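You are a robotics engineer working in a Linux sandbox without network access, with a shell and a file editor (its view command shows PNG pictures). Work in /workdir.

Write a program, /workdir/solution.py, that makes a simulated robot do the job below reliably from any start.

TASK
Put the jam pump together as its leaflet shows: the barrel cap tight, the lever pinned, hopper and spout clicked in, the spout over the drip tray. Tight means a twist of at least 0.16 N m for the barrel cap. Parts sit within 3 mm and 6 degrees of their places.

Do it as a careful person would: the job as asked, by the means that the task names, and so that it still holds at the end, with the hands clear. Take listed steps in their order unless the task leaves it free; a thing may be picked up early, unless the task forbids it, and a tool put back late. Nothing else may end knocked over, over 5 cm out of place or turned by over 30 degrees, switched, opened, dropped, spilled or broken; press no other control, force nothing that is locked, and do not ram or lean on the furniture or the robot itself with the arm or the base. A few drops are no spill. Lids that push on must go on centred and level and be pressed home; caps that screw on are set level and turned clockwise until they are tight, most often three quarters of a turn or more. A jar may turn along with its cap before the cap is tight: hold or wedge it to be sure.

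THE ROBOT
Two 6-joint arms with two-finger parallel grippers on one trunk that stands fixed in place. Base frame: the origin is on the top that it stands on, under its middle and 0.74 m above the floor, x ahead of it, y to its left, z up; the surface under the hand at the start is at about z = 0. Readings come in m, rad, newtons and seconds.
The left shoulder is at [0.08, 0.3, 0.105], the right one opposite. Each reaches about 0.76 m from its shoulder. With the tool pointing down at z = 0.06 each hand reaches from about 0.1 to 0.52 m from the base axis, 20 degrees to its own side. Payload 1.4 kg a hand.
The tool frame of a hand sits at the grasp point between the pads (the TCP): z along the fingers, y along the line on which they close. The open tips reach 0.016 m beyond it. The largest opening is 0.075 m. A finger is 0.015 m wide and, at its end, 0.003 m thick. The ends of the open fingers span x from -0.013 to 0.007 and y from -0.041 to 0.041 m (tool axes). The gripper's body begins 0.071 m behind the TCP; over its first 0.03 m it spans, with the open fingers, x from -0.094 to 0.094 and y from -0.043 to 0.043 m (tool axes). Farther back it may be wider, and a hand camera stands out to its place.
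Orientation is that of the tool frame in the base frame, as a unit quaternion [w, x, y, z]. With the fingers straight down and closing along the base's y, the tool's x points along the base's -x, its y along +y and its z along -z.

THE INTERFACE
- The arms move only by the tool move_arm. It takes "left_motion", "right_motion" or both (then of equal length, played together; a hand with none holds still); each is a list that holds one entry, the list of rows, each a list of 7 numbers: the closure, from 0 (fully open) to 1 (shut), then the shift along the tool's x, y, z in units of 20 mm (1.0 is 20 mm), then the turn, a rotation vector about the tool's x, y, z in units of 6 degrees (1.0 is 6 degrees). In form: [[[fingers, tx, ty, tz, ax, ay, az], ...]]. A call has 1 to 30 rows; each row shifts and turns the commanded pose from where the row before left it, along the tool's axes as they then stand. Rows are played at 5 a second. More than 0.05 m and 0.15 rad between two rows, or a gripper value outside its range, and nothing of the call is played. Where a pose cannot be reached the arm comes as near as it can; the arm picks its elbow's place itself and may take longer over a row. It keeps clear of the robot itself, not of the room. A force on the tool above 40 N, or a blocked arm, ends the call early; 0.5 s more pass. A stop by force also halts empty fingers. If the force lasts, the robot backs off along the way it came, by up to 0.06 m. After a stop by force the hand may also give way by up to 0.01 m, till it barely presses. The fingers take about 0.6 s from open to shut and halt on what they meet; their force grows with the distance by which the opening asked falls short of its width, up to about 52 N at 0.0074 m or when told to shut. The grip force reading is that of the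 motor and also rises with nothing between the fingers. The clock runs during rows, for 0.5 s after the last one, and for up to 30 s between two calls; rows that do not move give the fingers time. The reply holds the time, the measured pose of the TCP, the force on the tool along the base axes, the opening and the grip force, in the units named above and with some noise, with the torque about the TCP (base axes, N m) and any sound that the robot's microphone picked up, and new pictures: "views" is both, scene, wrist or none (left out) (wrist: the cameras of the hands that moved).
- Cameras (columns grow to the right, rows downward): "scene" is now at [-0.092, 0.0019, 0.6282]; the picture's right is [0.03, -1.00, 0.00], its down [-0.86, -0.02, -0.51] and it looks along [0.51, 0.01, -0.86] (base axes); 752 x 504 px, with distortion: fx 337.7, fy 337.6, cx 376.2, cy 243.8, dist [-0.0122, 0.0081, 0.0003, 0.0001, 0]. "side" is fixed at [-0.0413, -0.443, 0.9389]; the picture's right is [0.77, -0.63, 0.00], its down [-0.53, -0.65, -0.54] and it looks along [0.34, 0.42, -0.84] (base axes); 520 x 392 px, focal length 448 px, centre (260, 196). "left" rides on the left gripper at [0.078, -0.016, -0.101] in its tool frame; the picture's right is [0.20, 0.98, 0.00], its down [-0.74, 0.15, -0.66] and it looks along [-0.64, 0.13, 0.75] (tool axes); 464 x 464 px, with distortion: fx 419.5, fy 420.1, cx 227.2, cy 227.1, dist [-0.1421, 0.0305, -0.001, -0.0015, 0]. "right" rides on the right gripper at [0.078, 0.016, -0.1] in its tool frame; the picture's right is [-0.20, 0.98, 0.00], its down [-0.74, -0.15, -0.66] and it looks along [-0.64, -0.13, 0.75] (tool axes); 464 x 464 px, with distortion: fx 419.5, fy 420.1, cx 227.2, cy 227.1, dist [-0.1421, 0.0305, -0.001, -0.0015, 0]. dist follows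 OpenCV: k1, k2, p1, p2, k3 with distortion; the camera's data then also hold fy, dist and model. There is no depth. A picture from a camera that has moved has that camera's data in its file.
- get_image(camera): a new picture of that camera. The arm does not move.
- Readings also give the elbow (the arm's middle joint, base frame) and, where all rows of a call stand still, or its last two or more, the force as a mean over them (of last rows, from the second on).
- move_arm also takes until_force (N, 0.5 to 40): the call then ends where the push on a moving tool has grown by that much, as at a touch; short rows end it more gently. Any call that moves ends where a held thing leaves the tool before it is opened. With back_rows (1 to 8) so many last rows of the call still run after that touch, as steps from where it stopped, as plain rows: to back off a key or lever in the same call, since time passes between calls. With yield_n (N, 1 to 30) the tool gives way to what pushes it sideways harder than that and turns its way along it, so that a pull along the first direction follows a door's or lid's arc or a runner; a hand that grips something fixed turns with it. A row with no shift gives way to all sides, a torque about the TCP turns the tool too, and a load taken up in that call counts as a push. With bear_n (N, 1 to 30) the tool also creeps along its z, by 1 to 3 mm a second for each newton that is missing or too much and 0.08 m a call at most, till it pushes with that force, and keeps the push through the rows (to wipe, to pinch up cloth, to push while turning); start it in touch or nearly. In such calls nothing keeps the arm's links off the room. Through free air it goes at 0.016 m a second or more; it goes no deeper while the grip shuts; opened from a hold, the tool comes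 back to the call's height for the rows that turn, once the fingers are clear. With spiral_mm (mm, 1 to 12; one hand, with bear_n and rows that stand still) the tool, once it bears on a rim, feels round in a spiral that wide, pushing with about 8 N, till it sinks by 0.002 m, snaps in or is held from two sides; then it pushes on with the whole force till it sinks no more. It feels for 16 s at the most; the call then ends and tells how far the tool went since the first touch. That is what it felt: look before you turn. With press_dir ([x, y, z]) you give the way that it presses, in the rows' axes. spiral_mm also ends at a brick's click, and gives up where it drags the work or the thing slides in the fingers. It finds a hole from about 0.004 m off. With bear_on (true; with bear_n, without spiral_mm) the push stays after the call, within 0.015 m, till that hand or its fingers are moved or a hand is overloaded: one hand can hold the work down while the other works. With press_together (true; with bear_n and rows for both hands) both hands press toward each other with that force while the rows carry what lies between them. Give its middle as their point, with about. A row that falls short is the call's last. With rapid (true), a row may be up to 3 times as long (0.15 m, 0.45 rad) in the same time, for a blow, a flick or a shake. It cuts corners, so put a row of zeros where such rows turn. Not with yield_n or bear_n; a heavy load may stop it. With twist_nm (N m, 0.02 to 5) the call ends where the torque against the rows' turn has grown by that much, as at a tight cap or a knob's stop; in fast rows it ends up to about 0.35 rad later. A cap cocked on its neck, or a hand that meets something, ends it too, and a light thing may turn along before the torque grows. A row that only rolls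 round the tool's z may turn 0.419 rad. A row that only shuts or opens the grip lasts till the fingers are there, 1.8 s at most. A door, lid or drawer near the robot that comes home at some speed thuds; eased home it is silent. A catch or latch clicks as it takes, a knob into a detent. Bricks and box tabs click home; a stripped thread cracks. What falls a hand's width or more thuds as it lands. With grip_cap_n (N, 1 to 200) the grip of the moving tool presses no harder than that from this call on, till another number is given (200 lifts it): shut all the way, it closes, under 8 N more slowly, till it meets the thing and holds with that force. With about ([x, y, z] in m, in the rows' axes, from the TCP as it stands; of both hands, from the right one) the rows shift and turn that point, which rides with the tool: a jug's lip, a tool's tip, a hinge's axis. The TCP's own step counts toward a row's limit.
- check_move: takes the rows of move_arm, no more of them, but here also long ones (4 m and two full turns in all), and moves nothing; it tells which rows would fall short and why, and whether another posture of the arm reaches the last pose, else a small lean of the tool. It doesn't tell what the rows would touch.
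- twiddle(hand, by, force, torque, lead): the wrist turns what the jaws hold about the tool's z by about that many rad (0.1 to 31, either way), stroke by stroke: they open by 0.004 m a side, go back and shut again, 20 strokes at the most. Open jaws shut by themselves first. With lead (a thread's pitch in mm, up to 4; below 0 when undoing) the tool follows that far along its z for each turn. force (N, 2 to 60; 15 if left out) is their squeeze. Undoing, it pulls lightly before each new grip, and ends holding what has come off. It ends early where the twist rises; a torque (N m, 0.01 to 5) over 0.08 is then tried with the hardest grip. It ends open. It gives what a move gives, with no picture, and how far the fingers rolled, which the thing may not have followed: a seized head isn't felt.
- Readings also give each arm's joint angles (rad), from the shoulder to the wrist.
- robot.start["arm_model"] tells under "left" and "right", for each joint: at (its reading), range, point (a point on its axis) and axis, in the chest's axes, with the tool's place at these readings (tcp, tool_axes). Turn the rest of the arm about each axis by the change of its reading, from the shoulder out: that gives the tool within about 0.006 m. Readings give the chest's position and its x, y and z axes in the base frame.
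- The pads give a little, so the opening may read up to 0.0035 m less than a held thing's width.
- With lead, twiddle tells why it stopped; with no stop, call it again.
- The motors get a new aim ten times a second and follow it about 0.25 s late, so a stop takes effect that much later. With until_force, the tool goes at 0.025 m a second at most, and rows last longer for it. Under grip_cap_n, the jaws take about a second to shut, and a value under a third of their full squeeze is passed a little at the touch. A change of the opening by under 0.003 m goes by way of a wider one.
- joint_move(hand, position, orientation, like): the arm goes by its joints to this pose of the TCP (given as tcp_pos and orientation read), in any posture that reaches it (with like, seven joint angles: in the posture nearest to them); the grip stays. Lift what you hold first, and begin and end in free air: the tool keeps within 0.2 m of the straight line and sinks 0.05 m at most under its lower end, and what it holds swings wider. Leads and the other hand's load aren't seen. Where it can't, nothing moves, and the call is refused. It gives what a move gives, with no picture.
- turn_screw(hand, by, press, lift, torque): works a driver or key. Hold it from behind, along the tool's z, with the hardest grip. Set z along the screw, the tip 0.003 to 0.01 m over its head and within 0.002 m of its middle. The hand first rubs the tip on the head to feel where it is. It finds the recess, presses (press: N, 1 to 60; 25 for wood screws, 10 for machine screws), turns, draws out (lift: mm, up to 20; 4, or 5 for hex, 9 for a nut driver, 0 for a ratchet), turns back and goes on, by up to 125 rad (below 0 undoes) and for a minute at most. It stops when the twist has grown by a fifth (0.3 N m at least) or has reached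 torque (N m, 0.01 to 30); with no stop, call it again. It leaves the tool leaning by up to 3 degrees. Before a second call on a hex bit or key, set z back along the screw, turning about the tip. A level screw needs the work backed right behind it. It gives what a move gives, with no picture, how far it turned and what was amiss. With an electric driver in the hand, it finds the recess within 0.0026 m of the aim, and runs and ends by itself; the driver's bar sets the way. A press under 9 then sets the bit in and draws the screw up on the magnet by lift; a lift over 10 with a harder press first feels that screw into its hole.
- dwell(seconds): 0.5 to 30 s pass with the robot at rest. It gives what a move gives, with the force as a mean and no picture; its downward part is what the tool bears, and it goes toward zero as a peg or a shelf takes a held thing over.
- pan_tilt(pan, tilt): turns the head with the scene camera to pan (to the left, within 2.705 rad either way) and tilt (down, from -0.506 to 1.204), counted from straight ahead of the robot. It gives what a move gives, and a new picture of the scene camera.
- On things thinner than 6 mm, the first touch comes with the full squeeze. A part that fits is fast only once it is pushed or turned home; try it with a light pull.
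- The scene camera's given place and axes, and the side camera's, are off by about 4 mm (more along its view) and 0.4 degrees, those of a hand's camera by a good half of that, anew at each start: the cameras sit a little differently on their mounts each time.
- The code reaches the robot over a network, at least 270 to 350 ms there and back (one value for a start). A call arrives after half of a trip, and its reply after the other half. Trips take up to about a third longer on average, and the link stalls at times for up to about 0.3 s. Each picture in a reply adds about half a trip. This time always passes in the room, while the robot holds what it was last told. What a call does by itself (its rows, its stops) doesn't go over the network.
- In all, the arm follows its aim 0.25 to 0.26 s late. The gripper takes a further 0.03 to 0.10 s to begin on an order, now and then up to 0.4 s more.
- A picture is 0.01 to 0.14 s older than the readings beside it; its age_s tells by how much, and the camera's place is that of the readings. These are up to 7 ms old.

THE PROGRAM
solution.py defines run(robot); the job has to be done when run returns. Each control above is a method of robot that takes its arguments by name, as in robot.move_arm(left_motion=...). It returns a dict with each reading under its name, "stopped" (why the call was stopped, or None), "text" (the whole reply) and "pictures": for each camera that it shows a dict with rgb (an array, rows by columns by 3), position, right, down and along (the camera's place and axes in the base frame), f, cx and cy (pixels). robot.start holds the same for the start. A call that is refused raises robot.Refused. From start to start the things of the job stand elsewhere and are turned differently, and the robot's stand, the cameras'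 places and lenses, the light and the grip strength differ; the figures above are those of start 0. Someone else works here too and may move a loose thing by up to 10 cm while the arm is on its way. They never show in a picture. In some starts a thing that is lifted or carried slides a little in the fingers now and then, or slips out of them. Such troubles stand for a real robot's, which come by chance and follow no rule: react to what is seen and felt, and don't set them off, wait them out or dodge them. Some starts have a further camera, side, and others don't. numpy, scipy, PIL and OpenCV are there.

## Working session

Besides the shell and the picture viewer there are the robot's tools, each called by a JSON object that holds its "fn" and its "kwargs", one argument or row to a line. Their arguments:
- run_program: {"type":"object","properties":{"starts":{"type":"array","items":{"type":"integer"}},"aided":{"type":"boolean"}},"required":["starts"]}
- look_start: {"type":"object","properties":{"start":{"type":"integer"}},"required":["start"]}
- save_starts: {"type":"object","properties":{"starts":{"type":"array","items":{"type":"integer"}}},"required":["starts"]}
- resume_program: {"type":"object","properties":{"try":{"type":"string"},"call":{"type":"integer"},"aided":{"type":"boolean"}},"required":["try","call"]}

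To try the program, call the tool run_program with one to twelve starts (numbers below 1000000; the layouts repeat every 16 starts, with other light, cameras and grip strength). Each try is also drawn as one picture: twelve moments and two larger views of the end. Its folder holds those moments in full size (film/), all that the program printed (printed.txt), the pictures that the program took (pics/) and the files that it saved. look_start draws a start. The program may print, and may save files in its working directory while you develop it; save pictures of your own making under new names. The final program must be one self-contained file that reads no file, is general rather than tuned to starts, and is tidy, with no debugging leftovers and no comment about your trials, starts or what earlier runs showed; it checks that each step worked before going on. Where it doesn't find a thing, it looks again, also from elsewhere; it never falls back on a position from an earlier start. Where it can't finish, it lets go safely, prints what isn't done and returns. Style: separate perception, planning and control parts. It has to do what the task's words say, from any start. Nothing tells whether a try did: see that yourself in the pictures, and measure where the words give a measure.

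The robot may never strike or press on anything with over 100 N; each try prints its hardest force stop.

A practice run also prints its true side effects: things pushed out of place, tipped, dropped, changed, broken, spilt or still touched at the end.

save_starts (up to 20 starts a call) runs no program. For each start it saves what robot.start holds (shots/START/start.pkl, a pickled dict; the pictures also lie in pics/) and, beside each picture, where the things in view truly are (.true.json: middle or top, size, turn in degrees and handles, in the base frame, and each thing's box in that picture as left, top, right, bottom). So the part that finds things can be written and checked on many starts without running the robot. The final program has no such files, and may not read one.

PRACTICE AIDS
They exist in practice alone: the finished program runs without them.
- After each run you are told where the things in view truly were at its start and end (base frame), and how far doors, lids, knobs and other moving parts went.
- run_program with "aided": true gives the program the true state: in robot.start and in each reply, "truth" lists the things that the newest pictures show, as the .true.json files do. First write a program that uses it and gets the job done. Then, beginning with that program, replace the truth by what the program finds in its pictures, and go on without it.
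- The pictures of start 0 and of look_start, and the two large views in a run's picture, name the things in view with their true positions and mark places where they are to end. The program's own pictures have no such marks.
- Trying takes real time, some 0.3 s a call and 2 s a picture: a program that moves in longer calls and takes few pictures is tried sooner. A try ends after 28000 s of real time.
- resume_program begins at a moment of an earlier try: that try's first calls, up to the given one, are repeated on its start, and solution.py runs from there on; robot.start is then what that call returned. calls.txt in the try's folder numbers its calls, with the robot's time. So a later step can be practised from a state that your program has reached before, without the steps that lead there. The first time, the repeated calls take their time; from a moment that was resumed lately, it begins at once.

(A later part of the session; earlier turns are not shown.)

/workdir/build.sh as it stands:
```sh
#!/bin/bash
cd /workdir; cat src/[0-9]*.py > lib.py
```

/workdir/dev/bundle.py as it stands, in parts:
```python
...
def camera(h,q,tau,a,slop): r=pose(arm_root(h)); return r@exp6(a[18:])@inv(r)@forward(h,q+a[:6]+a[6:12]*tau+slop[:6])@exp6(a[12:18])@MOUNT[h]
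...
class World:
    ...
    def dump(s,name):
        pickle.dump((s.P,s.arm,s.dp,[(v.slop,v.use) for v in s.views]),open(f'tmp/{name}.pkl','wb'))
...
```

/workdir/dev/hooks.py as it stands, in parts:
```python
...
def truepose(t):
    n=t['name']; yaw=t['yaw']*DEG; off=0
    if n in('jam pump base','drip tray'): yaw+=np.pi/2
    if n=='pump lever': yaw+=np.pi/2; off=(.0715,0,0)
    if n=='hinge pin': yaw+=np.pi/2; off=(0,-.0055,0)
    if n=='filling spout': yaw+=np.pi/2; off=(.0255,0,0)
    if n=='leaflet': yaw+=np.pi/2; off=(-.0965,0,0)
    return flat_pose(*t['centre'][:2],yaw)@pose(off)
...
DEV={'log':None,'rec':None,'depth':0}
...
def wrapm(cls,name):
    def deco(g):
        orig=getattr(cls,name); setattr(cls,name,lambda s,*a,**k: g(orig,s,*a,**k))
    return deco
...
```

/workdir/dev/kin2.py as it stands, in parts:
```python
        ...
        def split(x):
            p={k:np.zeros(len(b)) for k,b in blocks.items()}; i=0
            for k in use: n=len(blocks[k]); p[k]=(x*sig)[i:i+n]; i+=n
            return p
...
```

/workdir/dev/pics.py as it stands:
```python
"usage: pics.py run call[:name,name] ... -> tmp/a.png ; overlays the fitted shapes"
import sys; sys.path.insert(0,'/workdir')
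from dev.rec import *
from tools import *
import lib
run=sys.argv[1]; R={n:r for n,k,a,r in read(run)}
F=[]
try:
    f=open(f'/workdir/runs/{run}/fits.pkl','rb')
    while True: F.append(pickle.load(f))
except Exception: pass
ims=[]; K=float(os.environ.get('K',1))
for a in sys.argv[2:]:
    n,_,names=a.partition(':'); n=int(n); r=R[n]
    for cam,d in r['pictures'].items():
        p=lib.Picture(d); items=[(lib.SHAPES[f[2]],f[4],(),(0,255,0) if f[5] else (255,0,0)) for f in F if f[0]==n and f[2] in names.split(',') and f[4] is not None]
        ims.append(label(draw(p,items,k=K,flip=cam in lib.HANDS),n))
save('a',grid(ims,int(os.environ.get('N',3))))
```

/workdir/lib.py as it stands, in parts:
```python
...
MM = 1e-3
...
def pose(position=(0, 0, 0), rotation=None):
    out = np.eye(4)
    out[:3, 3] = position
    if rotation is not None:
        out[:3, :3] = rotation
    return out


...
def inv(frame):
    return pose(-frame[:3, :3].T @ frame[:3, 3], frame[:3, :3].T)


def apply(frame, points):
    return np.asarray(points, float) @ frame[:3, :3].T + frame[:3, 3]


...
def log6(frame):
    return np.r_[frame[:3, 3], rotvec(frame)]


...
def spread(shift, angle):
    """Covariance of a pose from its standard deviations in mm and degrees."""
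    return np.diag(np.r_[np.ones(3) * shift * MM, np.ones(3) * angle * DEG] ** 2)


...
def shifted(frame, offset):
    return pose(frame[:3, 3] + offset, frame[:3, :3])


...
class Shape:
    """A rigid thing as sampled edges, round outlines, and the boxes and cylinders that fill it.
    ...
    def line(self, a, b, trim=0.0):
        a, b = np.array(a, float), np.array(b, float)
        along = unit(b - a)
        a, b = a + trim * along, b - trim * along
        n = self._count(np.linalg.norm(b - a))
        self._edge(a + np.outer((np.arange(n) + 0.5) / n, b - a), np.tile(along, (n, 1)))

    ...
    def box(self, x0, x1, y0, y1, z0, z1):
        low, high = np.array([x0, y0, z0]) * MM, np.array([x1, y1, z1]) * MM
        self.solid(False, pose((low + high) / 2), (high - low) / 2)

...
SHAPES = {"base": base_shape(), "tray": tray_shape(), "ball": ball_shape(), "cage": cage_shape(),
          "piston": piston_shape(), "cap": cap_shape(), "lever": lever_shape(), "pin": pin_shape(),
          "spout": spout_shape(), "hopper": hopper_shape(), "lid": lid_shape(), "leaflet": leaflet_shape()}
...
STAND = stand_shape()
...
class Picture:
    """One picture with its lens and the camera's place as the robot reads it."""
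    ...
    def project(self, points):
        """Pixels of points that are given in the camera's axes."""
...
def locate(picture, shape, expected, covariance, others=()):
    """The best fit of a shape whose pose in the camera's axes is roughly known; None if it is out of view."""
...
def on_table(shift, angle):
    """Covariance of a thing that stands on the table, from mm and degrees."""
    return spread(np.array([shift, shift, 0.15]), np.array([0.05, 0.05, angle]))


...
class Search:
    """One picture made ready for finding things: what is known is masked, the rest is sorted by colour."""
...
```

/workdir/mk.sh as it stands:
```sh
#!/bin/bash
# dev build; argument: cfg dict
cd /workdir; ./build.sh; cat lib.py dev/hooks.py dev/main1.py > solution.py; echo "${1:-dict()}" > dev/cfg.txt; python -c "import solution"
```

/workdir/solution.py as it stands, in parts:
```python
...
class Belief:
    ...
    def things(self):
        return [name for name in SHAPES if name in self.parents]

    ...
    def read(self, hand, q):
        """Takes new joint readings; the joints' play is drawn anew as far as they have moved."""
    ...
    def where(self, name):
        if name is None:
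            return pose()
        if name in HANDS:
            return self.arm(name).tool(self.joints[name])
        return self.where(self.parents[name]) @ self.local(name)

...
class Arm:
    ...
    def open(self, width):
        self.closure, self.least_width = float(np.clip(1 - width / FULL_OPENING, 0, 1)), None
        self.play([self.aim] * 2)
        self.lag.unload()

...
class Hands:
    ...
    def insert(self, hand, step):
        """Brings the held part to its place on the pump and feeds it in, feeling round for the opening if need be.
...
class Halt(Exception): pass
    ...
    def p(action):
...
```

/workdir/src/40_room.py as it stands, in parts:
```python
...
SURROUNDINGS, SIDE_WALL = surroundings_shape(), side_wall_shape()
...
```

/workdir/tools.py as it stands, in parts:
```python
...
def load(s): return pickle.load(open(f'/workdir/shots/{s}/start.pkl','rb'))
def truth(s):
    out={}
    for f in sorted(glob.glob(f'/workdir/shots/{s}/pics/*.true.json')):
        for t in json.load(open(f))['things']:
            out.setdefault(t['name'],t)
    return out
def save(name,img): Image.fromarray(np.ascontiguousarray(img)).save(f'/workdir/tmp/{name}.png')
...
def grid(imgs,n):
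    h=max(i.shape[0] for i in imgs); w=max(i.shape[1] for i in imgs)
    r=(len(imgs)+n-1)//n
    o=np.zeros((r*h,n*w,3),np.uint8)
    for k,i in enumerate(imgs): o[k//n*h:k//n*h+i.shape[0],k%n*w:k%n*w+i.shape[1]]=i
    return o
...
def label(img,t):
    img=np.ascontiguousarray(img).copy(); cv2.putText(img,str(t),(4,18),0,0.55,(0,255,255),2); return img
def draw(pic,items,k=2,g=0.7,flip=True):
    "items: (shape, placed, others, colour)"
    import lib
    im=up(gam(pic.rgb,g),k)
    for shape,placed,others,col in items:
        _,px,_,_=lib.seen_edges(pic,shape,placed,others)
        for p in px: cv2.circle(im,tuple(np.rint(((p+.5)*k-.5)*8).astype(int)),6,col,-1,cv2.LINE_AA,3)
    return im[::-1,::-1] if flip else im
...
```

```bash
cd /workdir; cat src/50_arms.py src/32_belief.py | grep -v '^$' | cut -c1-170
```

```text
# ======================================================================================
# Control, part 1: moving the soft arms
# ======================================================================================
ROW_SHIFT, ROW_TURN, MOST_ROWS = 0.02, 6 * DEG, 30
PLAY = np.array([0.17, 0.25, 0.35, 0.2, 0.2, 0.18]) * DEG
class Trouble(Exception):
    """A move did not go as planned; the step is begun again from a fresh look."""
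def joints_of(reply, hand):
    """The joint readings, made finer by the reading of the tool's pose."""
    q = np.delete(reply[hand + "_joint angles"], 2) - np.array([0, 0, 0, 0, math.pi / 2, 0])
    frames = link_frames(hand, q)
    axes = Rotation.from_quat(np.roll(reply[hand + "_orientation"], -1)).as_matrix()
    miss = np.r_[reply[hand + "_tcp_pos"] - frames[6, :3, 3], rotvec(axes @ frames[6, :3, :3].T)]
    jacobian = arm_jacobian(hand, frames, frames[6, :3, 3])
    weighted = jacobian.T * np.repeat([15.0, 1.4], 3) ** 2
    return q + np.linalg.solve(weighted @ jacobian + np.eye(6), weighted @ miss)
def eased(count):
    """Shares of a way that start and end gently."""
    share = np.arange(1, count + 1) / count
    return share - 0.7 * np.sin(2 * math.pi * share) / (2 * math.pi)
class Lag:
    """Learns by how much each joint stays behind its aim: a sag, and a play that depends on the direction."""
    def __init__(self):
        self.mean = np.c_[np.zeros(6), PLAY]
        self.covariance = np.array([np.diag([0.1 * DEG, 0.3 * play]) ** 2 for play in PLAY])
    def lead(self, direction):
        return self.mean[:, 0] + self.mean[:, 1] * direction
    def unload(self):
        self.mean[:, 0], self.covariance[:, 0, 1], self.covariance[:, 1, 0] = 0, 0, 0
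        self.covariance[:, 0, 0] = (0.08 * DEG) ** 2
    def unsettle(self, amount):
        self.covariance[:, 0, 0] += amount ** 2
    def learn(self, direction, behind):
        for joint in np.flatnonzero(direction):
            row = np.array([1.0, direction[joint]])
            cross = self.covariance[joint] @ row
            gain = cross / (row @ cross + (0.06 * DEG) ** 2)
            self.mean[joint] += gain * np.clip(behind[joint] - row @ self.mean[joint], -DEG, DEG)
            self.covariance[joint] -= np.outer(gain, cross)
        self.mean[:, 1] = np.clip(self.mean[:, 1], 0.2 * PLAY, 2.5 * PLAY)
        self.covariance += np.diag([0.03 * DEG, 0.01 * DEG]) ** 2
class Arm:
    """One arm: keeps track of the commanded pose and turns joint aims into rows."""
    def __init__(self, link, hand):
        self.link, self.belief, self.hand = link, link.belief, hand
        self.aim, self.closure, self.lag = self.q.copy(), 0.0, Lag()
        self.least_width = None     # while it holds something: the opening under which that is gone
        self.way_out = None         # while it is in a tight place: the shift that frees it
    @property
    def q(self):
        return self.belief.joints[self.hand]
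    @property
    def model(self):
        return self.belief.arm(self.hand)
    @property
    def tool(self):
        return self.belief.where(self.hand)
    @property
    def width(self):
        return self.belief.openings[self.hand]
    @property
    def grips(self):
        return self.least_width is not None and self.width > self.least_width
    @property
    def twist(self):
        """The torque with which the hand turns something clockwise, seen from above."""
        return self.link.reply[self.hand + "_ft_torque"][2]
    def _steps(self, aims):
        poses = forward(self.hand, np.array([self.aim, *aims]))
        return np.array([log6(inv(a) @ b) for a, b in zip(poses, poses[1:])])
    def play(self, aims, **options):
        """Plays one row for each aim; returns why it stopped early, or None."""
        for first in range(0, len(aims), MOST_ROWS):
            part = aims[first:first + MOST_ROWS]
            steps = self._steps(part) / np.repeat([ROW_SHIFT, ROW_TURN], 3)
            rows = [[self.closure, *map(float, step)] for step in steps]
            reply = self.link.call("move_arm", **{self.hand + "_motion": [rows]}, **options)
            stop = reply["stopped"] or ("out of reach" in reply["text"] and "out of reach")
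            self.aim = (self.q if stop else part[-1]).copy()
            if self.least_width is not None and (not self.grips or "left the tool" in reply["text"]):
                self.least_width = None
                raise Trouble(f"the {self.belief.held(self.hand)} slipped out of the {self.hand} hand")
            if stop:
                return stop
        return None
    def move(self, aims):
        """Plays the aims, with further rows where they lie too far apart."""
        steps, fine = self._steps(aims), []
        for a, b, step in zip([self.aim, *aims], aims, steps):
            count = 1 + int(max(np.linalg.norm(step[:3]) / 0.045, np.linalg.norm(step[3:]) / 0.135))
            fine += list(np.linspace(a, b, count + 1)[1:])
        stop = self.play(fine)
        if stop:
            raise Trouble(f"the {self.hand} arm was stopped: {stop}")
    def follow(self, waypoints):
        for goal in waypoints:
            steps = self._steps(np.linspace(self.aim, goal, 11)[1:])
            size = np.maximum(np.linalg.norm(steps[:, :3], axis=1) / 0.026, np.linalg.norm(steps[:, 3:], axis=1) / 0.08)
            start, end = self.aim, goal + self.lag.lead(0)
            self.move([start + share * (end - start) for share in eased(int(size.sum()) + 2)])
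        self.lag.unsettle(0.08 * DEG)
    def _leads(self, goals):
        """Aims that take the joints through these readings in spite of their play, and each joint's last direction."""
        reached, lead, direction, aims = self.q, self.aim - self.q, np.zeros(6), []
        lead = np.clip(lead, self.lag.lead(-1), self.lag.lead(1))
        for goal in goals:
            moves = np.abs(goal - reached) > 0.045 * DEG
            direction = np.where(moves, np.sign(goal - reached), direction)
            reached, lead = np.where(moves, goal, reached), np.where(moves, self.lag.lead(direction), lead)
            aims.append(reached + lead)
        return aims, direction
    def _joints(self, tools, load=0.0):
        q = self.model.joints(np.array(tools), load)
        if joint_margin(q).min() < 0.01:
            raise Trouble(f"the {self.hand} arm does not reach")
        return q
    def glide(self, tool, step=0.008):
        """Moves the tool along a straight line to a true pose, in free air."""
        distance, angle = gap(self.tool, tool)
        shares = eased(1 + int(max(distance / step, angle / 0.04)))
        aims, direction = self._leads(self._joints([blend(self.tool, tool, share) for share in shares]))
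        before = self.q
        self.move(aims + aims[-1:])
        self.lag.learn(direction * (np.abs(self.q - before) < 6 * DEG), self.aim - self.q)
    def withdraw(self):
        """Leaves a tight place by the way out, tipping the tool outward where the arm would not reach otherwise."""
        if self.way_out is None:
            return
        tool, way, self.way_out = self.tool, self.way_out, None
        across = unit(np.cross(tool[:3, 3] - arm_root(self.hand), EZ))
        for share, angle in itertools.product((1, 0.7, 0.4), np.r_[0:50:5, -5:-25:-5] * DEG):
            end = pose(tool[:3, 3] + share * way, rot(across * angle) @ tool[:3, :3])
            q = self.model.joints(np.array([blend(tool, end, part) for part in np.linspace(0.1, 1, 10)]))
            if joint_margin(q).min() > 0.02:
                self.glide(end, 0.012)
                return
    def miss(self, tool, point, way):
        """How far a point of the tool frame is from where the pose puts it; along way that counts for little."""
        off = apply(self.tool, point) - apply(tool, point)
        return np.linalg.norm(off - 0.7 * (off @ way) * way)
    def settle(self, tool, point=np.zeros(3), way=np.zeros(3), tolerance=0.5 * MM):
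        for tries in range(5):
            if self.miss(tool, point, way) < tolerance * (1 + 0.2 * tries) and gap(self.tool, tool)[1] < 0.01:
                return
            self.glide(tool)
    def _load(self, q, point, force, torque=np.zeros(3)):
        """The joint torques that make the tool push at a point of its frame, and twist."""
        frames = self.model.frames(q)
        return arm_jacobian(self.hand, frames, apply(frames[6], point)).T @ np.r_[force, torque]
    def sweep(self, tools, point, force, **options):
        """Takes the tool through true poses, one a row, pushing all the while; returns why it stopped, or None."""
        goals = self._joints(tools)
        loads = np.array([self._load(q, point, force) for q in goals])
        aims, _ = self._leads(self._joints(tools, -loads))
        return self.play(list(aims + loads / STIFFNESS), **options)
    def bear(self, tool, point, force, torque=np.zeros(3)):
        """Aims at a pose while pushing with a force at a point of the tool frame; returns the pose that it gets to."""
        load = self._load(self.q, point, force, torque)
        goal = self._joints([tool], -load)[0]
        direction = np.sign(goal - self.q) * (np.abs(goal - self.q) > 0.045 * DEG)
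        aim = goal + self.lag.lead(direction) + load / STIFFNESS
        count = 1 + int(np.abs(aim - self.aim).max() / 0.03)
        self.move(list(np.linspace(self.aim, aim, count + 1)[1:]))
        return self.model.tool(self.q, -load)
    def relax(self):
        """Takes the strain out of the arm where it stands."""
        for _ in range(3):
            rest = self.q + self.lag.lead(0)
            if (np.abs(self.aim - rest) < 1.3 * PLAY).all():
                return
            self.move(list(np.linspace(self.aim, rest, 2 + int(np.abs(self.aim - rest).max() / 0.03))[1:]))
    def open(self, width):
        self.closure, self.least_width = float(np.clip(1 - width / FULL_OPENING, 0, 1)), None
        self.play([self.aim] * 2)
        self.lag.unload()
    def shut(self, force, width):
        """Closes the fingers; returns whether they hold something of about that width."""
        self.closure = 1.0
        self.play([self.aim] * 4, grip_cap_n=float(force))
        self.lag.unsettle(0.3 * DEG)
        if max(width - 0.0045, 0.0008) < self.width < width + 0.003:
            self.least_width = 0.45 * self.width
        return self.grips
    def look(self):
        """A picture from the hand's camera, taken at rest, with the fingers masked."""
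        self.play([self.aim], views="wrist")
        picture = Picture(self.link.reply["pictures"][self.hand], self.hand + " camera")
        picture.blocked = gripper_mask(picture, self.belief.local(picture.camera), self.width)
        return picture
class Link:
    """Passes calls on to the robot, hands the readings to the belief and listens for catches."""
    def __init__(self, robot, belief):
        self.robot, self.belief, self.catch = robot, belief, None
        self._take(robot.start)
        self.arms = {hand: Arm(self, hand) for hand in HANDS}
    def _take(self, reply):
        self.reply = reply
        for sound in re.findall(r"snap|click|pop", " ".join(re.findall(r"heard:.*", reply["text"]))):
            self.catch = "open" if sound == "pop" else "shut"
        for hand in HANDS:
            self.belief.read(hand, joints_of(reply, hand))
            self.belief.openings[hand] = reply[hand + "_width"]
    def call(self, control, **arguments):
        try:
            self._take(getattr(self.robot, control)(**arguments))
        except self.robot.Refused as refusal:
            raise Trouble(f"the robot refused a call: {refusal}") from refusal
        return self.reply
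# ======================================================================================
# Perception, part 2: a Kalman filter over the arms' errors, the cameras' mounts and the things' poses
# ======================================================================================
OFFSET, SLOP, FLEX, ROOT = slice(0, 6), slice(6, 12), slice(12, 18), slice(18, 24)
SLOP_SPREAD = np.array([0.13, 0.07, 0.09, 0.1, 0.1, 0.12]) * DEG
def on_table(shift, angle):
    """Covariance of a thing that stands on the table, from mm and degrees."""
    return spread(np.array([shift, shift, 0.15]), np.array([0.05, 0.05, angle]))
class ArmModel:
    """Where an arm truly is for given joint readings."""
    def __init__(self, hand, errors):
        self.hand, self.offsets, self.flex = hand, errors[OFFSET] + errors[SLOP], errors[FLEX]
        foot = pose(arm_root(hand))
        self.root = foot @ exp6(errors[ROOT]) @ inv(foot)
    def torques(self, q):
        return gravity_torques(self.hand, link_frames(self.hand, q))
    def frames(self, q, load=0.0):
        return self.root @ link_frames(self.hand, q + self.offsets + self.flex * (self.torques(q) + load))
    def tool(self, q, load=0.0):
        return self.frames(q, load)[..., 6, :, :]
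    def joints(self, tool, load=0.0):
        """The readings that put the tool at these true poses; NaN where there are none."""
        q = inverse(self.hand, inv(self.root) @ tool) - self.offsets
        return q - self.flex * (self.torques(q) + load)
def arm_prior(hand):
    """Mean and covariance of an arm's errors; in a usual posture they nearly cancel at the fingertips."""
    mean = np.zeros(24)
    mean[FLEX] = np.array([0, 0.035, 0.08, 0.4, 0.7, 0]) * DEG
    root = np.diag(np.r_[np.array([0.8, 0.8, 1.3, 3.2, 1.8, 2.6]) * DEG, SLOP_SPREAD,
                         np.array([0.01, 0.025, 0.06, 0.15, 0.3, 0.01]) * DEG,
                         np.array([5, 5, 4]) * MM, np.array([0.5, 0.6, 0.02]) * DEG])
    frames = link_frames(hand, np.array([0.3, 0.45, 1.45, 1.2, 0, 0]))
    root[18:21, OFFSET] = -arm_jacobian(hand, frames, frames[6, :3, 3])[:3] @ root[OFFSET, OFFSET]
    return mean, root @ root.T
class Belief:
    """Each thing hangs on a parent: the room (None), a hand or another thing."""
    def __init__(self):
        self.mean, self.covariance = np.zeros(0), np.zeros((0, 0))
        self.slots, self.parents, self.nominal = {}, {}, {}
        self.joints, self.openings = {}, dict.fromkeys(HANDS, FULL_OPENING)
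        for hand in HANDS:
            self._reset(hand, *arm_prior(hand))
            self.put(hand + " camera", hand, CAMERA_MOUNT[hand], spread(np.array([1.8, 1.8, 2.5]), 0.25))
        self.put("head", None, pose(), spread(0.01, 0.001))
        self.put("scene camera", "head", pose(), spread(np.array([3.5, 3.5, 5]), 0.4))
    def _reset(self, name, mean, covariance):
        if name not in self.slots:
            self.slots[name] = slice(len(self.mean), len(self.mean) + len(mean))
            self.mean, self.covariance = np.r_[self.mean, mean], np.pad(self.covariance, (0, len(mean)))
        slot = self.slots[name]
        self.covariance[slot], self.covariance[:, slot] = 0, 0
        self.mean[slot], self.covariance[slot, slot] = mean, covariance
    def put(self, name, parent, frame, covariance):
        self._reset(name, np.zeros(6), covariance)
        self.parents[name], self.nominal[name] = parent, frame
    def forget(self, name):
        self.parents.pop(name, None)
    def loosen(self, name, covariance):
        self.covariance[self.slots[name], self.slots[name]] += covariance
    def things(self):
        return [name for name in SHAPES if name in self.parents]
    def held(self, hand):
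        return next((name for name in self.things() if self.parents[name] == hand), None)
    def arm(self, hand):
        return ArmModel(hand, self.mean[self.slots[hand]].copy())
    def read(self, hand, q):
        """Takes new joint readings; the joints' play is drawn anew as far as they have moved."""
        moved = np.abs(q - self.joints.get(hand, q)).max()
        self.joints[hand] = q
        if moved > 0.2 * DEG:
            kept = 0.9 * math.exp(-moved / 0.5)
            index = np.arange(len(self.mean))[self.slots[hand]][SLOP]
            self.mean[index] *= kept
            self.covariance[index] *= kept
            self.covariance[:, index] *= kept
            self.covariance[index, index] += (1 - kept ** 2) * SLOP_SPREAD ** 2
    def local(self, name):
        return self.nominal[name] @ exp6(self.mean[self.slots[name]])
    def where(self, name):
        if name is None:
            return pose()
        if name in HANDS:
            return self.arm(name).tool(self.joints[name])
        return self.where(self.parents[name]) @ self.local(name)
    def _linearise(self, name, joints):
        """A pose in the room, and its small motion in the room's axes for a change of the state."""
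        if name is None:
            return pose(), np.zeros((6, len(self.mean)))
        if name in HANDS:
            model, jacobian = self.arm(name), np.zeros((6, len(self.mean)))
            frames = model.frames(joints[name])
            twists = arm_jacobian(name, frames, np.zeros(3))
            jacobian[:, self.slots[name]] = np.c_[twists, twists, twists * model.torques(joints[name]),
                                                  adjoint(pose(arm_root(name)))]
            return frames[6], jacobian
        parent, jacobian = self._linearise(self.parents[name], joints)
        frame = parent @ self.local(name)
        jacobian[:, self.slots[name]] += adjoint(frame)
        return frame, jacobian
    def relative(self, viewer, name, joints=None):
        """A thing's pose as seen from a viewer, and its small motion in its own axes for a change of the state."""
        joints = {**self.joints, **(joints or {})}
        (eye, eye_jacobian), (frame, jacobian) = self._linearise(viewer, joints), self._linearise(name, joints)
        return inv(eye) @ frame, adjoint(inv(frame)) @ (jacobian - eye_jacobian)
    def expect(self, viewer, name, joints=None):
        placed, jacobian = self.relative(viewer, name, joints)
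        return placed, jacobian @ self.covariance @ jacobian.T
    def update(self, camera, name, fit, floor):
        """Takes in a fit that was made with this belief, widened by floor, as its prior."""
        before = self.mean.copy()
        for _ in range(3):
            placed, jacobian = self.relative(camera, name)
            cross = self.covariance @ jacobian.T
            expected = jacobian @ cross + floor
            surprise = log6(inv(placed) @ fit.placed) + jacobian @ (self.mean - before)
            self.mean = before + cross @ np.linalg.solve(expected, surprise)
        shrink = cross @ np.linalg.solve(fit.information @ expected + np.eye(6), fit.information) @ cross.T
        self.covariance -= (shrink + shrink.T) / 2
```

```bash
cd /workdir; mkdir -p tmp/scans; cat > dev/replay.py <<'E'
"replays a run's replies through the dev build and dumps the inputs of every scan to tmp/scans"
import sys,os; sys.path.insert(0,'/workdir')
from dev.rec import read
run=sys.argv[1]; R=read(run)
os.makedirs('/workdir/tmp/rp/'+run,exist_ok=True); os.chdir('/workdir/tmp/rp/'+run)
import solution as S, pickle, numpy as np
class Fake:
    class Refused(Exception): pass
    def __init__(s): s.start=R[0][3]; s.i=0
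    def __getattr__(s,k):
        def f(**a):
            s.i+=1
            if s.i>=len(R): raise S.Halt
            n,kk,aa,r=R[s.i]
            if kk!=k or a.keys()!=aa.keys(): print('diverged',s.i); raise S.Halt
            return r
        return f
S.run(Fake())
E
cat >> dev/hooks.py <<'E'
@wrapm(Finder,'scan')
def _(o,s,p):
    T=DEV['rec'].truth; b=s.belief
    pickle.dump(dict(n=DEV['rec'].n,cam=p.camera,data=DEV['r']['pictures'][p.camera.split()[0]],blocked=np.packbits(p.blocked),camera=b.where(p.camera),area=s.area,things={n:b.where(n) for n in b.things()},truth=copy.deepcopy(T),missing=s.missing),open('scan_%03d.pkl'%DEV['rec'].n,'wb')); o(s,p)
E
./mk.sh "dict(stop='tray')"; (python dev/replay.py 017_start34; python dev/replay.py 017_start37) & (python dev/replay.py 017_start40; python dev/replay.py 017_start43); wait; ls tmp/rp/*/scan* | wc -l; diff <(grep sight tmp/rp/017_start40/log.txt) <(grep sight runs/017_start40/log.txt) | head -3
python - <<'E'
import sys; sys.path.insert(0,'/workdir')
from dev.rec import *
for run in ('017_start40',):
    T={}
    for n,k,a,r in read(run):
        for t in r.get('truth') or []: T[t['name']]=t
    for k,t in T.items(): print(run[-2:],k,[round(x*1000) for x in t['centre']], t.get('yaw'))
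E
```

```text
50
40 jam pump base [329, -317, 83] -88.0
40 drip tray [171, -277, 9] -95.0
40 valve ball [166, 26, 8] 34.0
40 valve cage [146, -114, 15] -170.0
40 pump piston [275, -563, 40] -87.0
40 pump lever [611, -520, 9] 50.0
40 hinge pin [325, -555, 10] -86.0
40 hopper lid [318, 16, 17] -94.0
40 barrel cap [171, -475, 9] 39.0
40 filling spout [222, -72, 21] 18.0
40 jam hopper [409, -162, 52] -80.0
40 sliding lid [264, 146, 14] -90.0
40 leaflet [580, -216, 133] -89.0
40 frozen cocoa dough roll [245, 435, 24] -20.0
40 frozen plain dough roll [245, 505, 24] 120.0
40 dough tray [245, 470, 4] -90.0
```

```bash
cd /workdir; K=0.7 N=3 python dev/pics.py 017_start40 8 9 10 56 70 74
```

```text
(no output)
```

View /workdir/tmp/a.png

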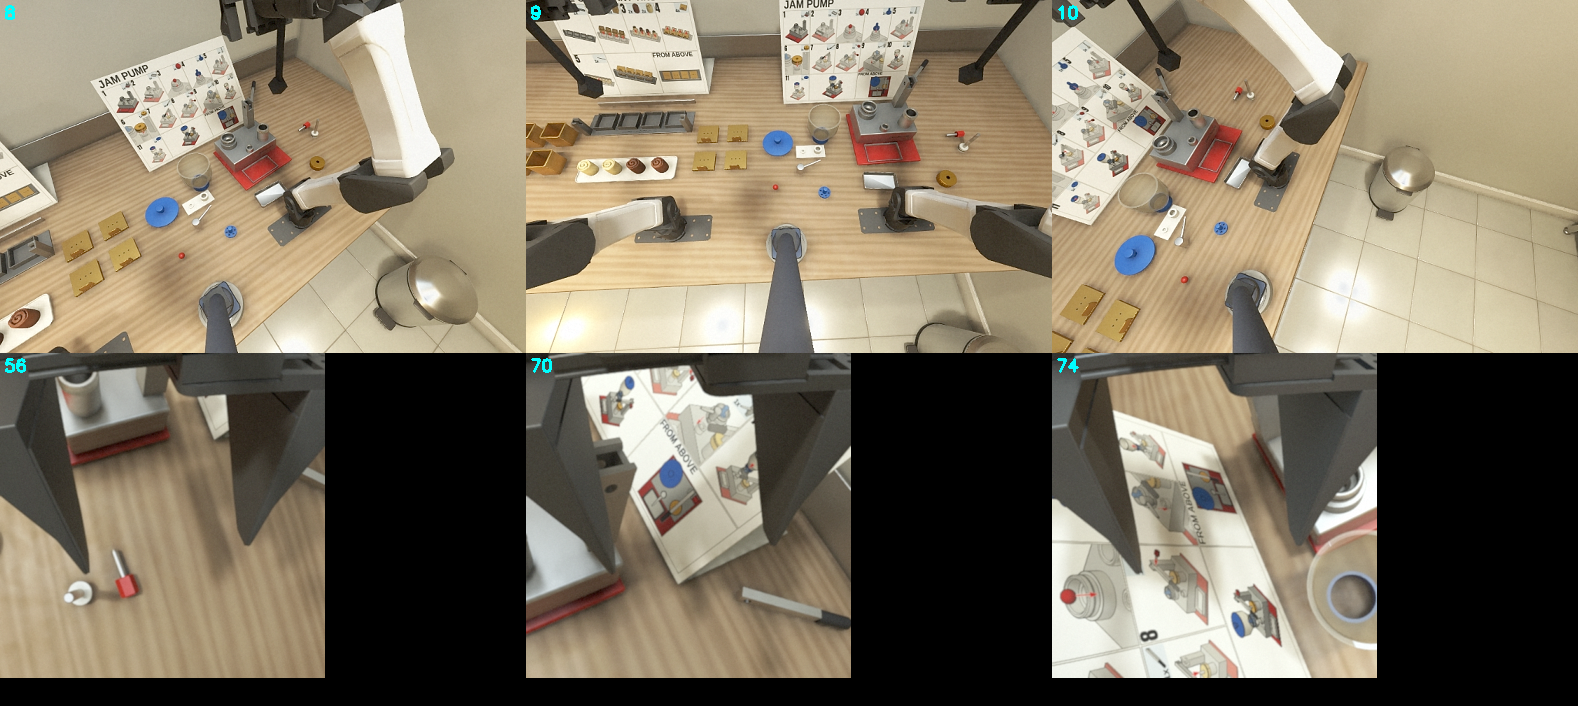

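```bash
cd /workdir; cat > dev/scans.py <<'E'
import sys,glob; sys.path.insert(0,'/workdir')
from dev.data import *
def scans(pat='tmp/rp/*'):
    for f in sorted(glob.glob('/workdir/'+pat+'/scan_*.pkl')):
        d=pickle.load(open(f,'rb')); p=Picture(d['data'],d['cam']); p.blocked=np.unpackbits(d['blocked'])[:p.height*p.width].reshape(p.height,p.width)>0
        d['tag']=f.split('/')[-2][-2:]+':%d'%d['n']; d['p']=p; yield d
def solids(d,but=()):
    return [(STAND,pose())]+[(SHAPES[n],F) for n,F in d['things'].items() if n not in but]+[(SURROUNDINGS,d['things']['leaflet'])]
def search(d,but=()): return Search(d['p'],d['camera'],d['area'],solids(d,but))
def shown(d,but=()):
    S=search(d,but); im=d['p'].rgb.copy(); im[~S.open_table]=im[~S.open_table]//2+(60,0,60)
    return label(np.ascontiguousarray(im),d['tag'])
E
python - <<'E'
from dev.scans import *
D={d['tag']:d for d in scans()}
save('a',grid([shown(D[t])[:464,-464:] for t in('40:9','40:70','34:44')],3))
print(D['40:70']['things']['leaflet'][:3,3],D['40:70']['area'])
E
grep -n -A14 'def surroundings\|^SURROUNDINGS' src/40_room.py | head -40
```

```text
[ 0.5 -0.3  0. ] [[-0.1 -0.9]
 [ 0.7  0.4]]
10:def surroundings_shape():
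11-    """What bounds the bench, in the leaflet's frame: the wall behind it and the next bench's board."""
12-    s = Shape()
13-    s.box(186, 400, -1500, 1500, 0, 1500)
14-    s.solid(False, pose((0.051, 0.9, 0.1325), rot(EY * math.atan2(97, 263))), np.array([0.003, 0.5, 0.141]))
15-    return s
16-
17-
18-def side_wall_shape():
19-    """The limit of the bench to the right of the pump."""
20-    s = Shape()
21-    s.box(-1000, 1000, -900, -585, 0, 1500)
22-    return s
23-
24-
25:SURROUNDINGS, SIDE_WALL = surroundings_shape(), side_wall_shape()
26-
27-
28-def upper_arm_shape(frames):
29-    s = Shape()
30-    shoulder, elbow, wrist, hand = (frames[k, :3, 3] / MM for k in (1, 2, 3, 5))
31-    for a, b, radius in ((shoulder * (1, 1, 0), shoulder + 50 * EZ, 60), (shoulder, elbow, 55), (elbow, wrist, 75),
32-                         (wrist, hand, 90)):
33-        s.cylinder(a - 25 * unit(b - a), b + 25 * unit(b - a), radius)
34-    return s
35-
36-
37-class Room:
38-    """A snapshot of everything that one arm has to keep clear of; below floor there may be unknown things."""
39-
```

View /workdir/tmp/a.png

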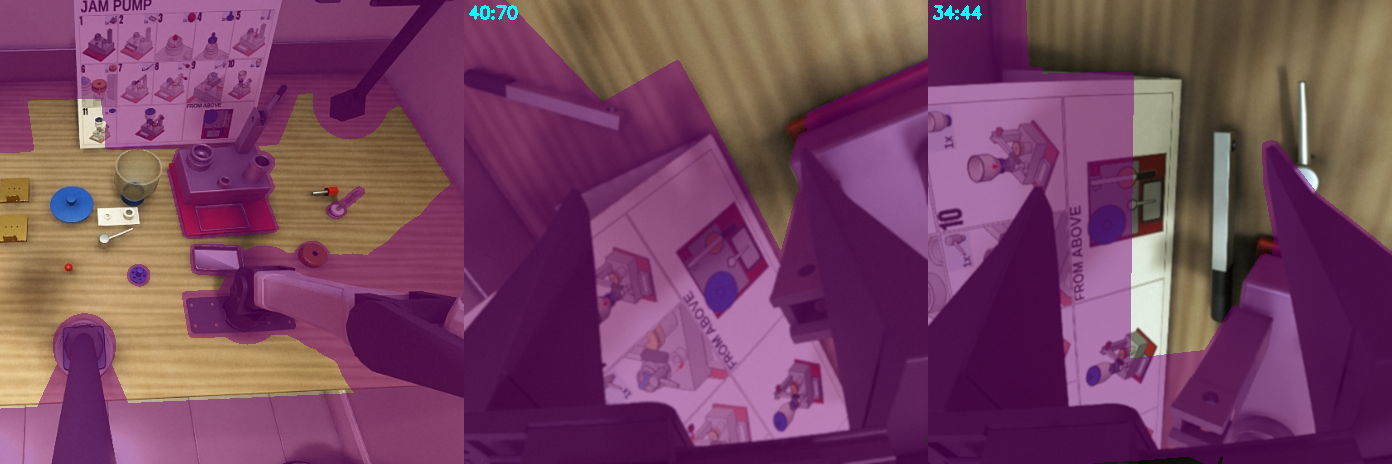

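```bash
cd /workdir; grep 'leaflet' runs/017_start4[03]/log.txt | cut -c1-170 | head -12; sed -n 8,177p src/20_shapes.py | grep -v '^$' | cut -c1-150 | head -120
```

```text
runs/017_start40/log.txt:   8      fit s leaflet BAD sup 0.80 n 205 sur 5.7 d [ 13.4  71.5 -14.3] [0.1 0.4 1.7] vs truth [ -2.5 -71.9  -0.5]
runs/017_start40/log.txt:   9      fit s leaflet BAD sup 0.81 n 206 sur 5.5 d [ 11.5  70.3 -11.7] [0.1 0.2 1.3] vs truth [ -1.3 -69.4  -0.5]
runs/017_start40/log.txt:  10      fit s leaflet BAD sup 0.79 n 120 sur 6.9 d [ 16.5  70.2 -15.7] [0.1 0.4 1.2] vs truth [ -1.7 -69.1  -0.5]
runs/017_start40/log.txt:  23      fit l leaflet OK  sup 0.63 n 112 sur 0.5 d [-1.8  8.7 -0. ] [ 0. -0.  1.] vs truth [ -2.1 -58.1  -0.5]
runs/017_start40/log.txt:  28      fit r leaflet BAD sup 0.43 n 30 sur 1.5 d [-0.3 -0.  -0.8] [ 0.2  0.2 -0.2] vs truth [ -2.  -58.2  -0.5]
runs/017_start40/log.txt:  76    belief leaflet err 58 tilt 0/0 yaw -0
runs/017_start43/log.txt:   8      fit s leaflet OK  sup 0.68 n 221 sur 2.6 d [ 51.6 -31.6   4.3] [-0.  -0.1 -0.1] vs truth [46.3 -2.4 -0.5]
runs/017_start43/log.txt:   9      fit s leaflet BAD sup 0.56 n 158 sur 1.3 d [-1.4  0.4  2.1] [-0.1  0.   0.1] vs truth [47.1 -2.6 -0.5]
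runs/017_start43/log.txt:  10      fit s leaflet OK  sup 0.57 n 150 sur 2.1 d [-4.2  1.4  3.3] [-0.1 -0.1  0.1] vs truth [45.7 -2.9 -0.5]
runs/017_start43/log.txt:  65    belief leaflet err 46 tilt 0/0 yaw -0
    The first `opaque` solids (all, if that is None) block the view. Each solid is also kept as a convex patch with
    the colour that is set when it is added; later patches cover earlier ones.
    """
    def __init__(self, spacing=2.0, colour=None):
        self.spacing = spacing
        self.points, self.tangents = np.zeros((0, 3)), np.zeros((0, 3))
        self.limbs, self.spheres, self.solids, self.patches = [], [], [], []
        self.opaque, self.colour = None, colour
    def _edge(self, points, tangents):
        self.points = np.r_[self.points, np.asarray(points) * MM]
        self.tangents = np.r_[self.tangents, tangents]
    def _count(self, length):
        return max(2, int(length / self.spacing + 0.37))
    def line(self, a, b, trim=0.0):
        a, b = np.array(a, float), np.array(b, float)
        along = unit(b - a)
        a, b = a + trim * along, b - trim * along
        n = self._count(np.linalg.norm(b - a))
        self._edge(a + np.outer((np.arange(n) + 0.5) / n, b - a), np.tile(along, (n, 1)))
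    def rectangle(self, x0, x1, y0, y1, z, trim=0.0):
        corners = [(x0, y0, z), (x1, y0, z), (x1, y1, z), (x0, y1, z)]
        for k in range(4):
            self.line(corners[k - 1], corners[k], trim)
    def circle(self, centre, radius, axis=EZ, arc=(0.0, 2 * math.pi)):
        n = max(4, self._count(radius * (arc[1] - arc[0])))
        angle = arc[0] + (np.arange(n) + 0.5) / n * (arc[1] - arc[0])
        frame = rot_between(EZ, axis)
        outward = np.c_[np.cos(angle), np.sin(angle), 0 * angle] @ frame.T
        self._edge(np.asarray(centre) + radius * outward, np.cross(axis, outward))
    def limb(self, a, b, radius_a, radius_b=None):
        """The outline of a cylinder or cone from a to b."""
        a, b = np.array(a, float), np.array(b, float)
        radius_b = radius_a if radius_b is None else radius_b
        self.limbs.append((a * MM, b * MM, radius_a * MM, radius_b * MM, self._count(np.linalg.norm(b - a))))
    def sphere(self, centre, radius):
        centre = np.array(centre, float)
        self.spheres.append((centre * MM, radius * MM))
        self.cylinder(centre - 0.7 * radius * EZ, centre + 0.7 * radius * EZ, 0.7 * radius)
    def solid(self, is_round, frame, half):
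        angle = np.arange(16) * math.pi / 8
        rim = np.c_[np.cos(angle), np.sin(angle)] if is_round else [(1, 1), (1, -1), (-1, 1), (-1, -1)]
        self.solids.append((is_round, frame, half))
        self.patches.append((self.colour, apply(frame, np.array([(*xy, z) for xy in rim for z in (-1, 1)]) * half)))
    def box(self, x0, x1, y0, y1, z0, z1):
        low, high = np.array([x0, y0, z0]) * MM, np.array([x1, y1, z1]) * MM
        self.solid(False, pose((low + high) / 2), (high - low) / 2)
    def cylinder(self, a, b, radius):
        a, b = np.array(a, float) * MM, np.array(b, float) * MM
        half = np.array([radius * MM, radius * MM, np.linalg.norm(b - a) / 2])
        self.solid(True, pose((a + b) / 2, rot_between(EZ, unit(b - a))), half)
    def rod(self, a, b, radius):
        self.cylinder(a, b, radius)
        self.limb(a, b, radius)
    def slab(self, x0, x1, y0, y1, z0, z1, radius):
        """A box with rounded edges; its outline depends on where it is seen from."""
        r = radius
        self.box(x0 + r, x1 - r, y0 + r, y1 - r, z0, z1)
        self.box(x0, x1, y0 + r, y1 - r, z0 + r, z1 - r)
        self.box(x0 + r, x1 - r, y0, y1, z0 + r, z1 - r)
        corners = [(x0 + r, y0 + r), (x1 - r, y0 + r), (x1 - r, y1 - r), (x0 + r, y1 - r)]
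        for k in range(4):
            self.limb((*corners[k - 1], z1 - r), (*corners[k], z1 - r), r)
            self.limb((*corners[k], z0 + r), (*corners[k], z1 - r), r)
    def rounded_rectangle(self, a, b, radius, z):
        for k, (x, y) in enumerate(((1, 1), (-1, 1), (-1, -1), (1, -1))):
            self.circle((x * (a - radius), y * (b - radius), z), radius, arc=(k * math.pi / 2, (k + 1) * math.pi / 2))
        for sign in (-1, 1):
            self.line((sign * a, radius - b, z), (sign * a, b - radius, z))
            self.line((radius - a, sign * b, z), (a - radius, sign * b, z))
    def drum(self, x, y, radius, z0, z1, rims=()):
        """An upright cylinder with its outline, and circles given as (radius, height)."""
        self.cylinder((x, y, z0), (x, y, z1), radius)
        self.limb((x, y, z0), (x, y, z1), radius)
        for r, z in rims:
            self.circle((x, y, z), r)
    def _limbs(self):
        """One row for each sample of an outline: start, end, both radii and the share of the way."""
        rows = [np.r_[a, b, ra, rb, (k + 0.5) / n] for a, b, ra, rb, n in self.limbs for k in range(n)]
        return np.array(rows).reshape(-1, 9)
    def _solids(self):
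        is_round, frames, halves = (np.array(column) for column in zip(*self.solids))
        return is_round, frames[:, :3, :3], frames[:, None, :3, 3], halves[:, None]
    def cloud(self):
        """Points on the surface, about a centimetre apart."""
        points = np.concatenate([self.edges_from(eye)[0] for eye in (EX, EY, EX + EY, EX - EY)])
        return points[np.unique(np.rint(points / 0.009), axis=0, return_index=True)[1]]
    def bounds(self):
        _, axes, middles, halves = self._solids
        reach = halves @ np.abs(axes).transpose(0, 2, 1)
        return (middles - reach).min((0, 1)), (middles + reach).max((0, 1))
    def distance(self, points):
        """How far each point is from the nearest solid; negative inside."""
        is_round, axes, middles, halves = self._solids
        local = np.abs((points - middles) @ axes)
        local[is_round, :, 0] = np.hypot(local[is_round, :, 0], local[is_round, :, 1])
        local[is_round, :, 1] = 0
        beyond = local - halves
        inside = np.minimum(np.maximum(np.maximum(beyond[..., 0], beyond[..., 1]), beyond[..., 2]), 0)
        outside = np.maximum(beyond, 0)
        return (np.sqrt(np.einsum("kni,kni->kn", outside, outside)) + inside).min(0)
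    def edges_from(self, eye):
        """Edge points and their tangents, with the outlines as they are seen from eye."""
        points, tangents = [self.points], [self.tangents]
        a, b, ra, rb, share = np.split(self._limbs, (3, 6, 7, 8), axis=1)
        length = np.linalg.norm(b - a, axis=1, keepdims=True)
        axis = (b - a) / length
        along = ((eye - a) * axis).sum(1, keepdims=True)
        across = eye - a - axis * along
        reach = np.linalg.norm(across, axis=1, keepdims=True) + 1e-9
        cosine = (ra + (rb - ra) / length * along) / reach
        seen = np.abs(cosine[:, 0]) < 1
        aside = np.sqrt(np.maximum(1 - cosine ** 2, 0)) * np.cross(axis, across)
        for sign in (-1, 1):
            outward = (cosine * across + sign * aside) / reach
            start, run = a + ra * outward, b - a + (rb - ra) * outward
            points.append((start + share * run)[seen])
```

```bash
cd /workdir; python - <<'E'
from dev.scans import *
ims=[]
for d in scans():
    if d['tag'] in('34:8','37:8','40:9','43:8'):
        T=truepose(d['truth']['leaflet']); back=inv(d['camera']); print(d['truth']['leaflet'], (inv(truepose(d['truth']['base']))@T)[:2,3])
        im=draw(d['p'],[(SHAPES['leaflet'],back@T,(),(0,255,0)),(SHAPES['leaflet'],back@d['things']['leaflet'],(),(255,0,0))],k=1.5)
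        c=(d['p'].project(apply(back@T,(0.05,0,0.13)))*1.5).astype(int); x=max(c[0]-220,0); y=max(c[1]-150,0)
        ims.append(im[y:y+300,x:x+440])
save('a',grid(ims,2))
E
```

```text
{'name': 'leaflet', 'centre': [0.629, 0.02, 0.133], 'size': [0.42, 0.193, 0.265], 'yaw': -90.0, 'tilt': 0, 'foot_top_z': [0.0, 0.265]} [0.2 0. ]
{'name': 'leaflet', 'centre': [0.622, -0.095, 0.133], 'size': [0.42, 0.193, 0.265], 'yaw': -90.0, 'tilt': 0, 'foot_top_z': [0.0, 0.265]} [0.1 0. ]
{'name': 'leaflet', 'centre': [0.58, -0.216, 0.133], 'size': [0.42, 0.193, 0.265], 'yaw': -89.0, 'tilt': 0, 'foot_top_z': [0.0, 0.265]} [0.2 0.1]
{'name': 'leaflet', 'centre': [0.612, -0.182, 0.133], 'size': [0.42, 0.193, 0.265], 'yaw': -90.0, 'tilt': 0, 'foot_top_z': [0.0, 0.265]} [ 0.2 -0. ]
```

View /workdir/tmp/a.png

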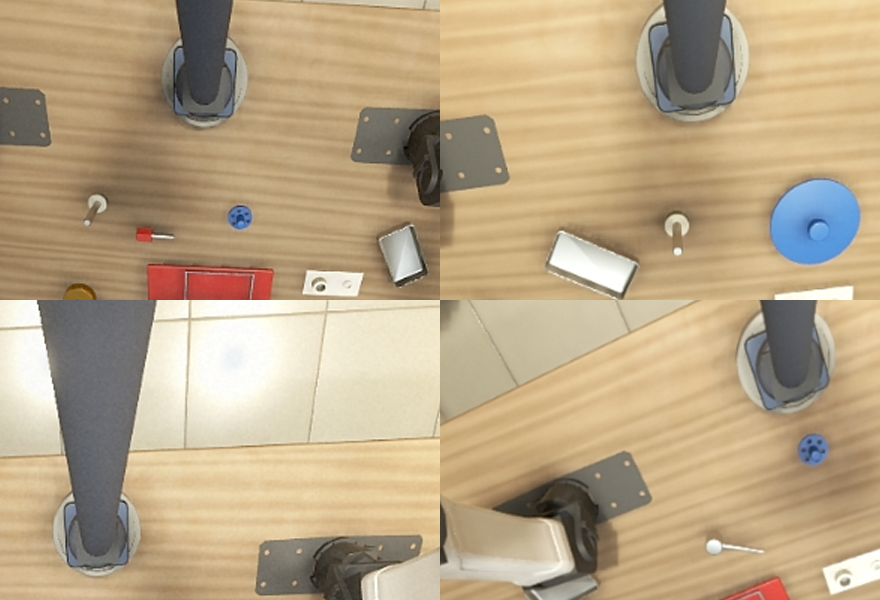

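```bash
cd /workdir; python - <<'E'
from dev.scans import *
ims=[]
for d in scans():
    if d['tag'] in('34:8','40:9'):
        T=truepose(d['truth']['leaflet']); back=inv(d['camera'])
        im=draw(d['p'],[(SHAPES['leaflet'],back@T,(),(0,255,0)),(SHAPES['leaflet'],back@d['things']['leaflet'],(),(255,0,0))],k=2,flip=False)
        c=(d['p'].project(apply(back@T,(0.05,0,0.13)))*2).astype(int); x=max(c[0]-260,0); y=max(c[1]-170,0)
        ims.append(im[y:y+340,x:x+520])
save('a',grid(ims,2))
import json
for s in range(16):
    T={}
    for f in glob.glob(f'shots/{s}/pics/*.true.json'):
        j=json.load(open(f)); j=j if isinstance(j,list) else j.get('things',j)
        for t in j: T[t['name']]=t
    try: print(s,((np.array(T['leaflet']['centre'])-T['jam pump base']['centre'])*1000)[:2],T['leaflet']['yaw'],T['jam pump base']['yaw'])
    except Exception as e: print(s,repr(e))
E
```

```text
0 [258.  17.] -90.0 -85.0
1 [246. -38.] -87.0 -84.0
2 [269.   0.] -90.0 -90.0
3 [263.   5.] -90.0 -87.0
4 [269.   0.] -90.0 -90.0
5 [231. -21.] -90.0 -99.0
6 [228.  13.] -90.0 -80.0
7 [268.  22.] -90.0 -90.0
8 [251. 101.] -89.0 -88.0
9 [232.  39.] -94.0 -94.0
10 [232.  31.] -87.0 -86.0
11 [258.  -3.] -90.0 -86.0
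12 [244.  64.] -91.0 -88.0
13 KeyError('leaflet')
14 [263. -15.] -90.0 -83.0
15 KeyError('leaflet')
```

View /workdir/tmp/a.png

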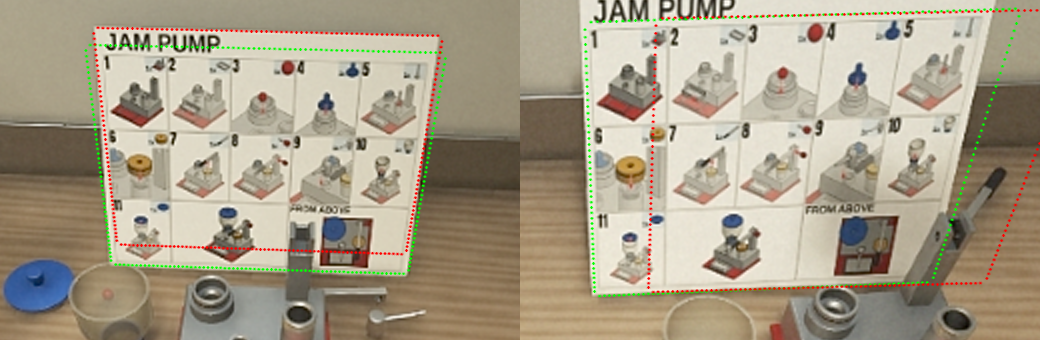

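```bash
cd /workdir; python - <<'E'
from dev.scans import *
D=[d for d in scans() if d['cam']=='scene camera']
def shape(top,front=0,half=210,h=265):
    s=Shape(6.0); c=[(front,-half,2),(front,half,2),(top,half,h),(top,-half,h)]
    for k in range(4): s.line(c[k-1],c[k],trim=3)
    s.box(500,501,0,1,0,1)
    return s
for top in (120,130,140,145,150,160):
    out=[]
    for d in D:
        T=truepose(d['truth']['leaflet']); back=inv(d['camera']); B=d['things']['base']; T=shifted(T,(B[:3,3]-truepose(d['truth']['base'])[:3,3])*(1,1,0))
        f=locate(d['p'],shape(top),back@T,on_table(6,1)+spread(2,0.1),[(SHAPES['base'],back@B,MM)])
        out.append(np.r_[f.support,log6(inv(back@T)@f.placed)[:3]*1000])
    print(top,np.mean(out,0).round(2)*(100,1,1,1),np.std(out,0))
E
K=0.8 N=4 python dev/pics.py 017_start40 67 76 61
```

```text
120 [77.   9.7  1.1  2. ] [0.1 4.6 0.7 4.2]
130 [83.   9.6  0.7  0.2] [0.1 5.4 0.9 1.9]
140 [90.   1.9  0.9  0.8] [0.  1.2 0.8 1.2]
145 [97.   1.6  0.9 -0.1] [0.  1.4 0.6 1.8]
150 [96.   1.5  0.9 -1. ] [0.  1.9 0.6 2.8]
160 [91.  -4.3  0.9 -0.2] [0.1 2.7 0.7 3.7]
```

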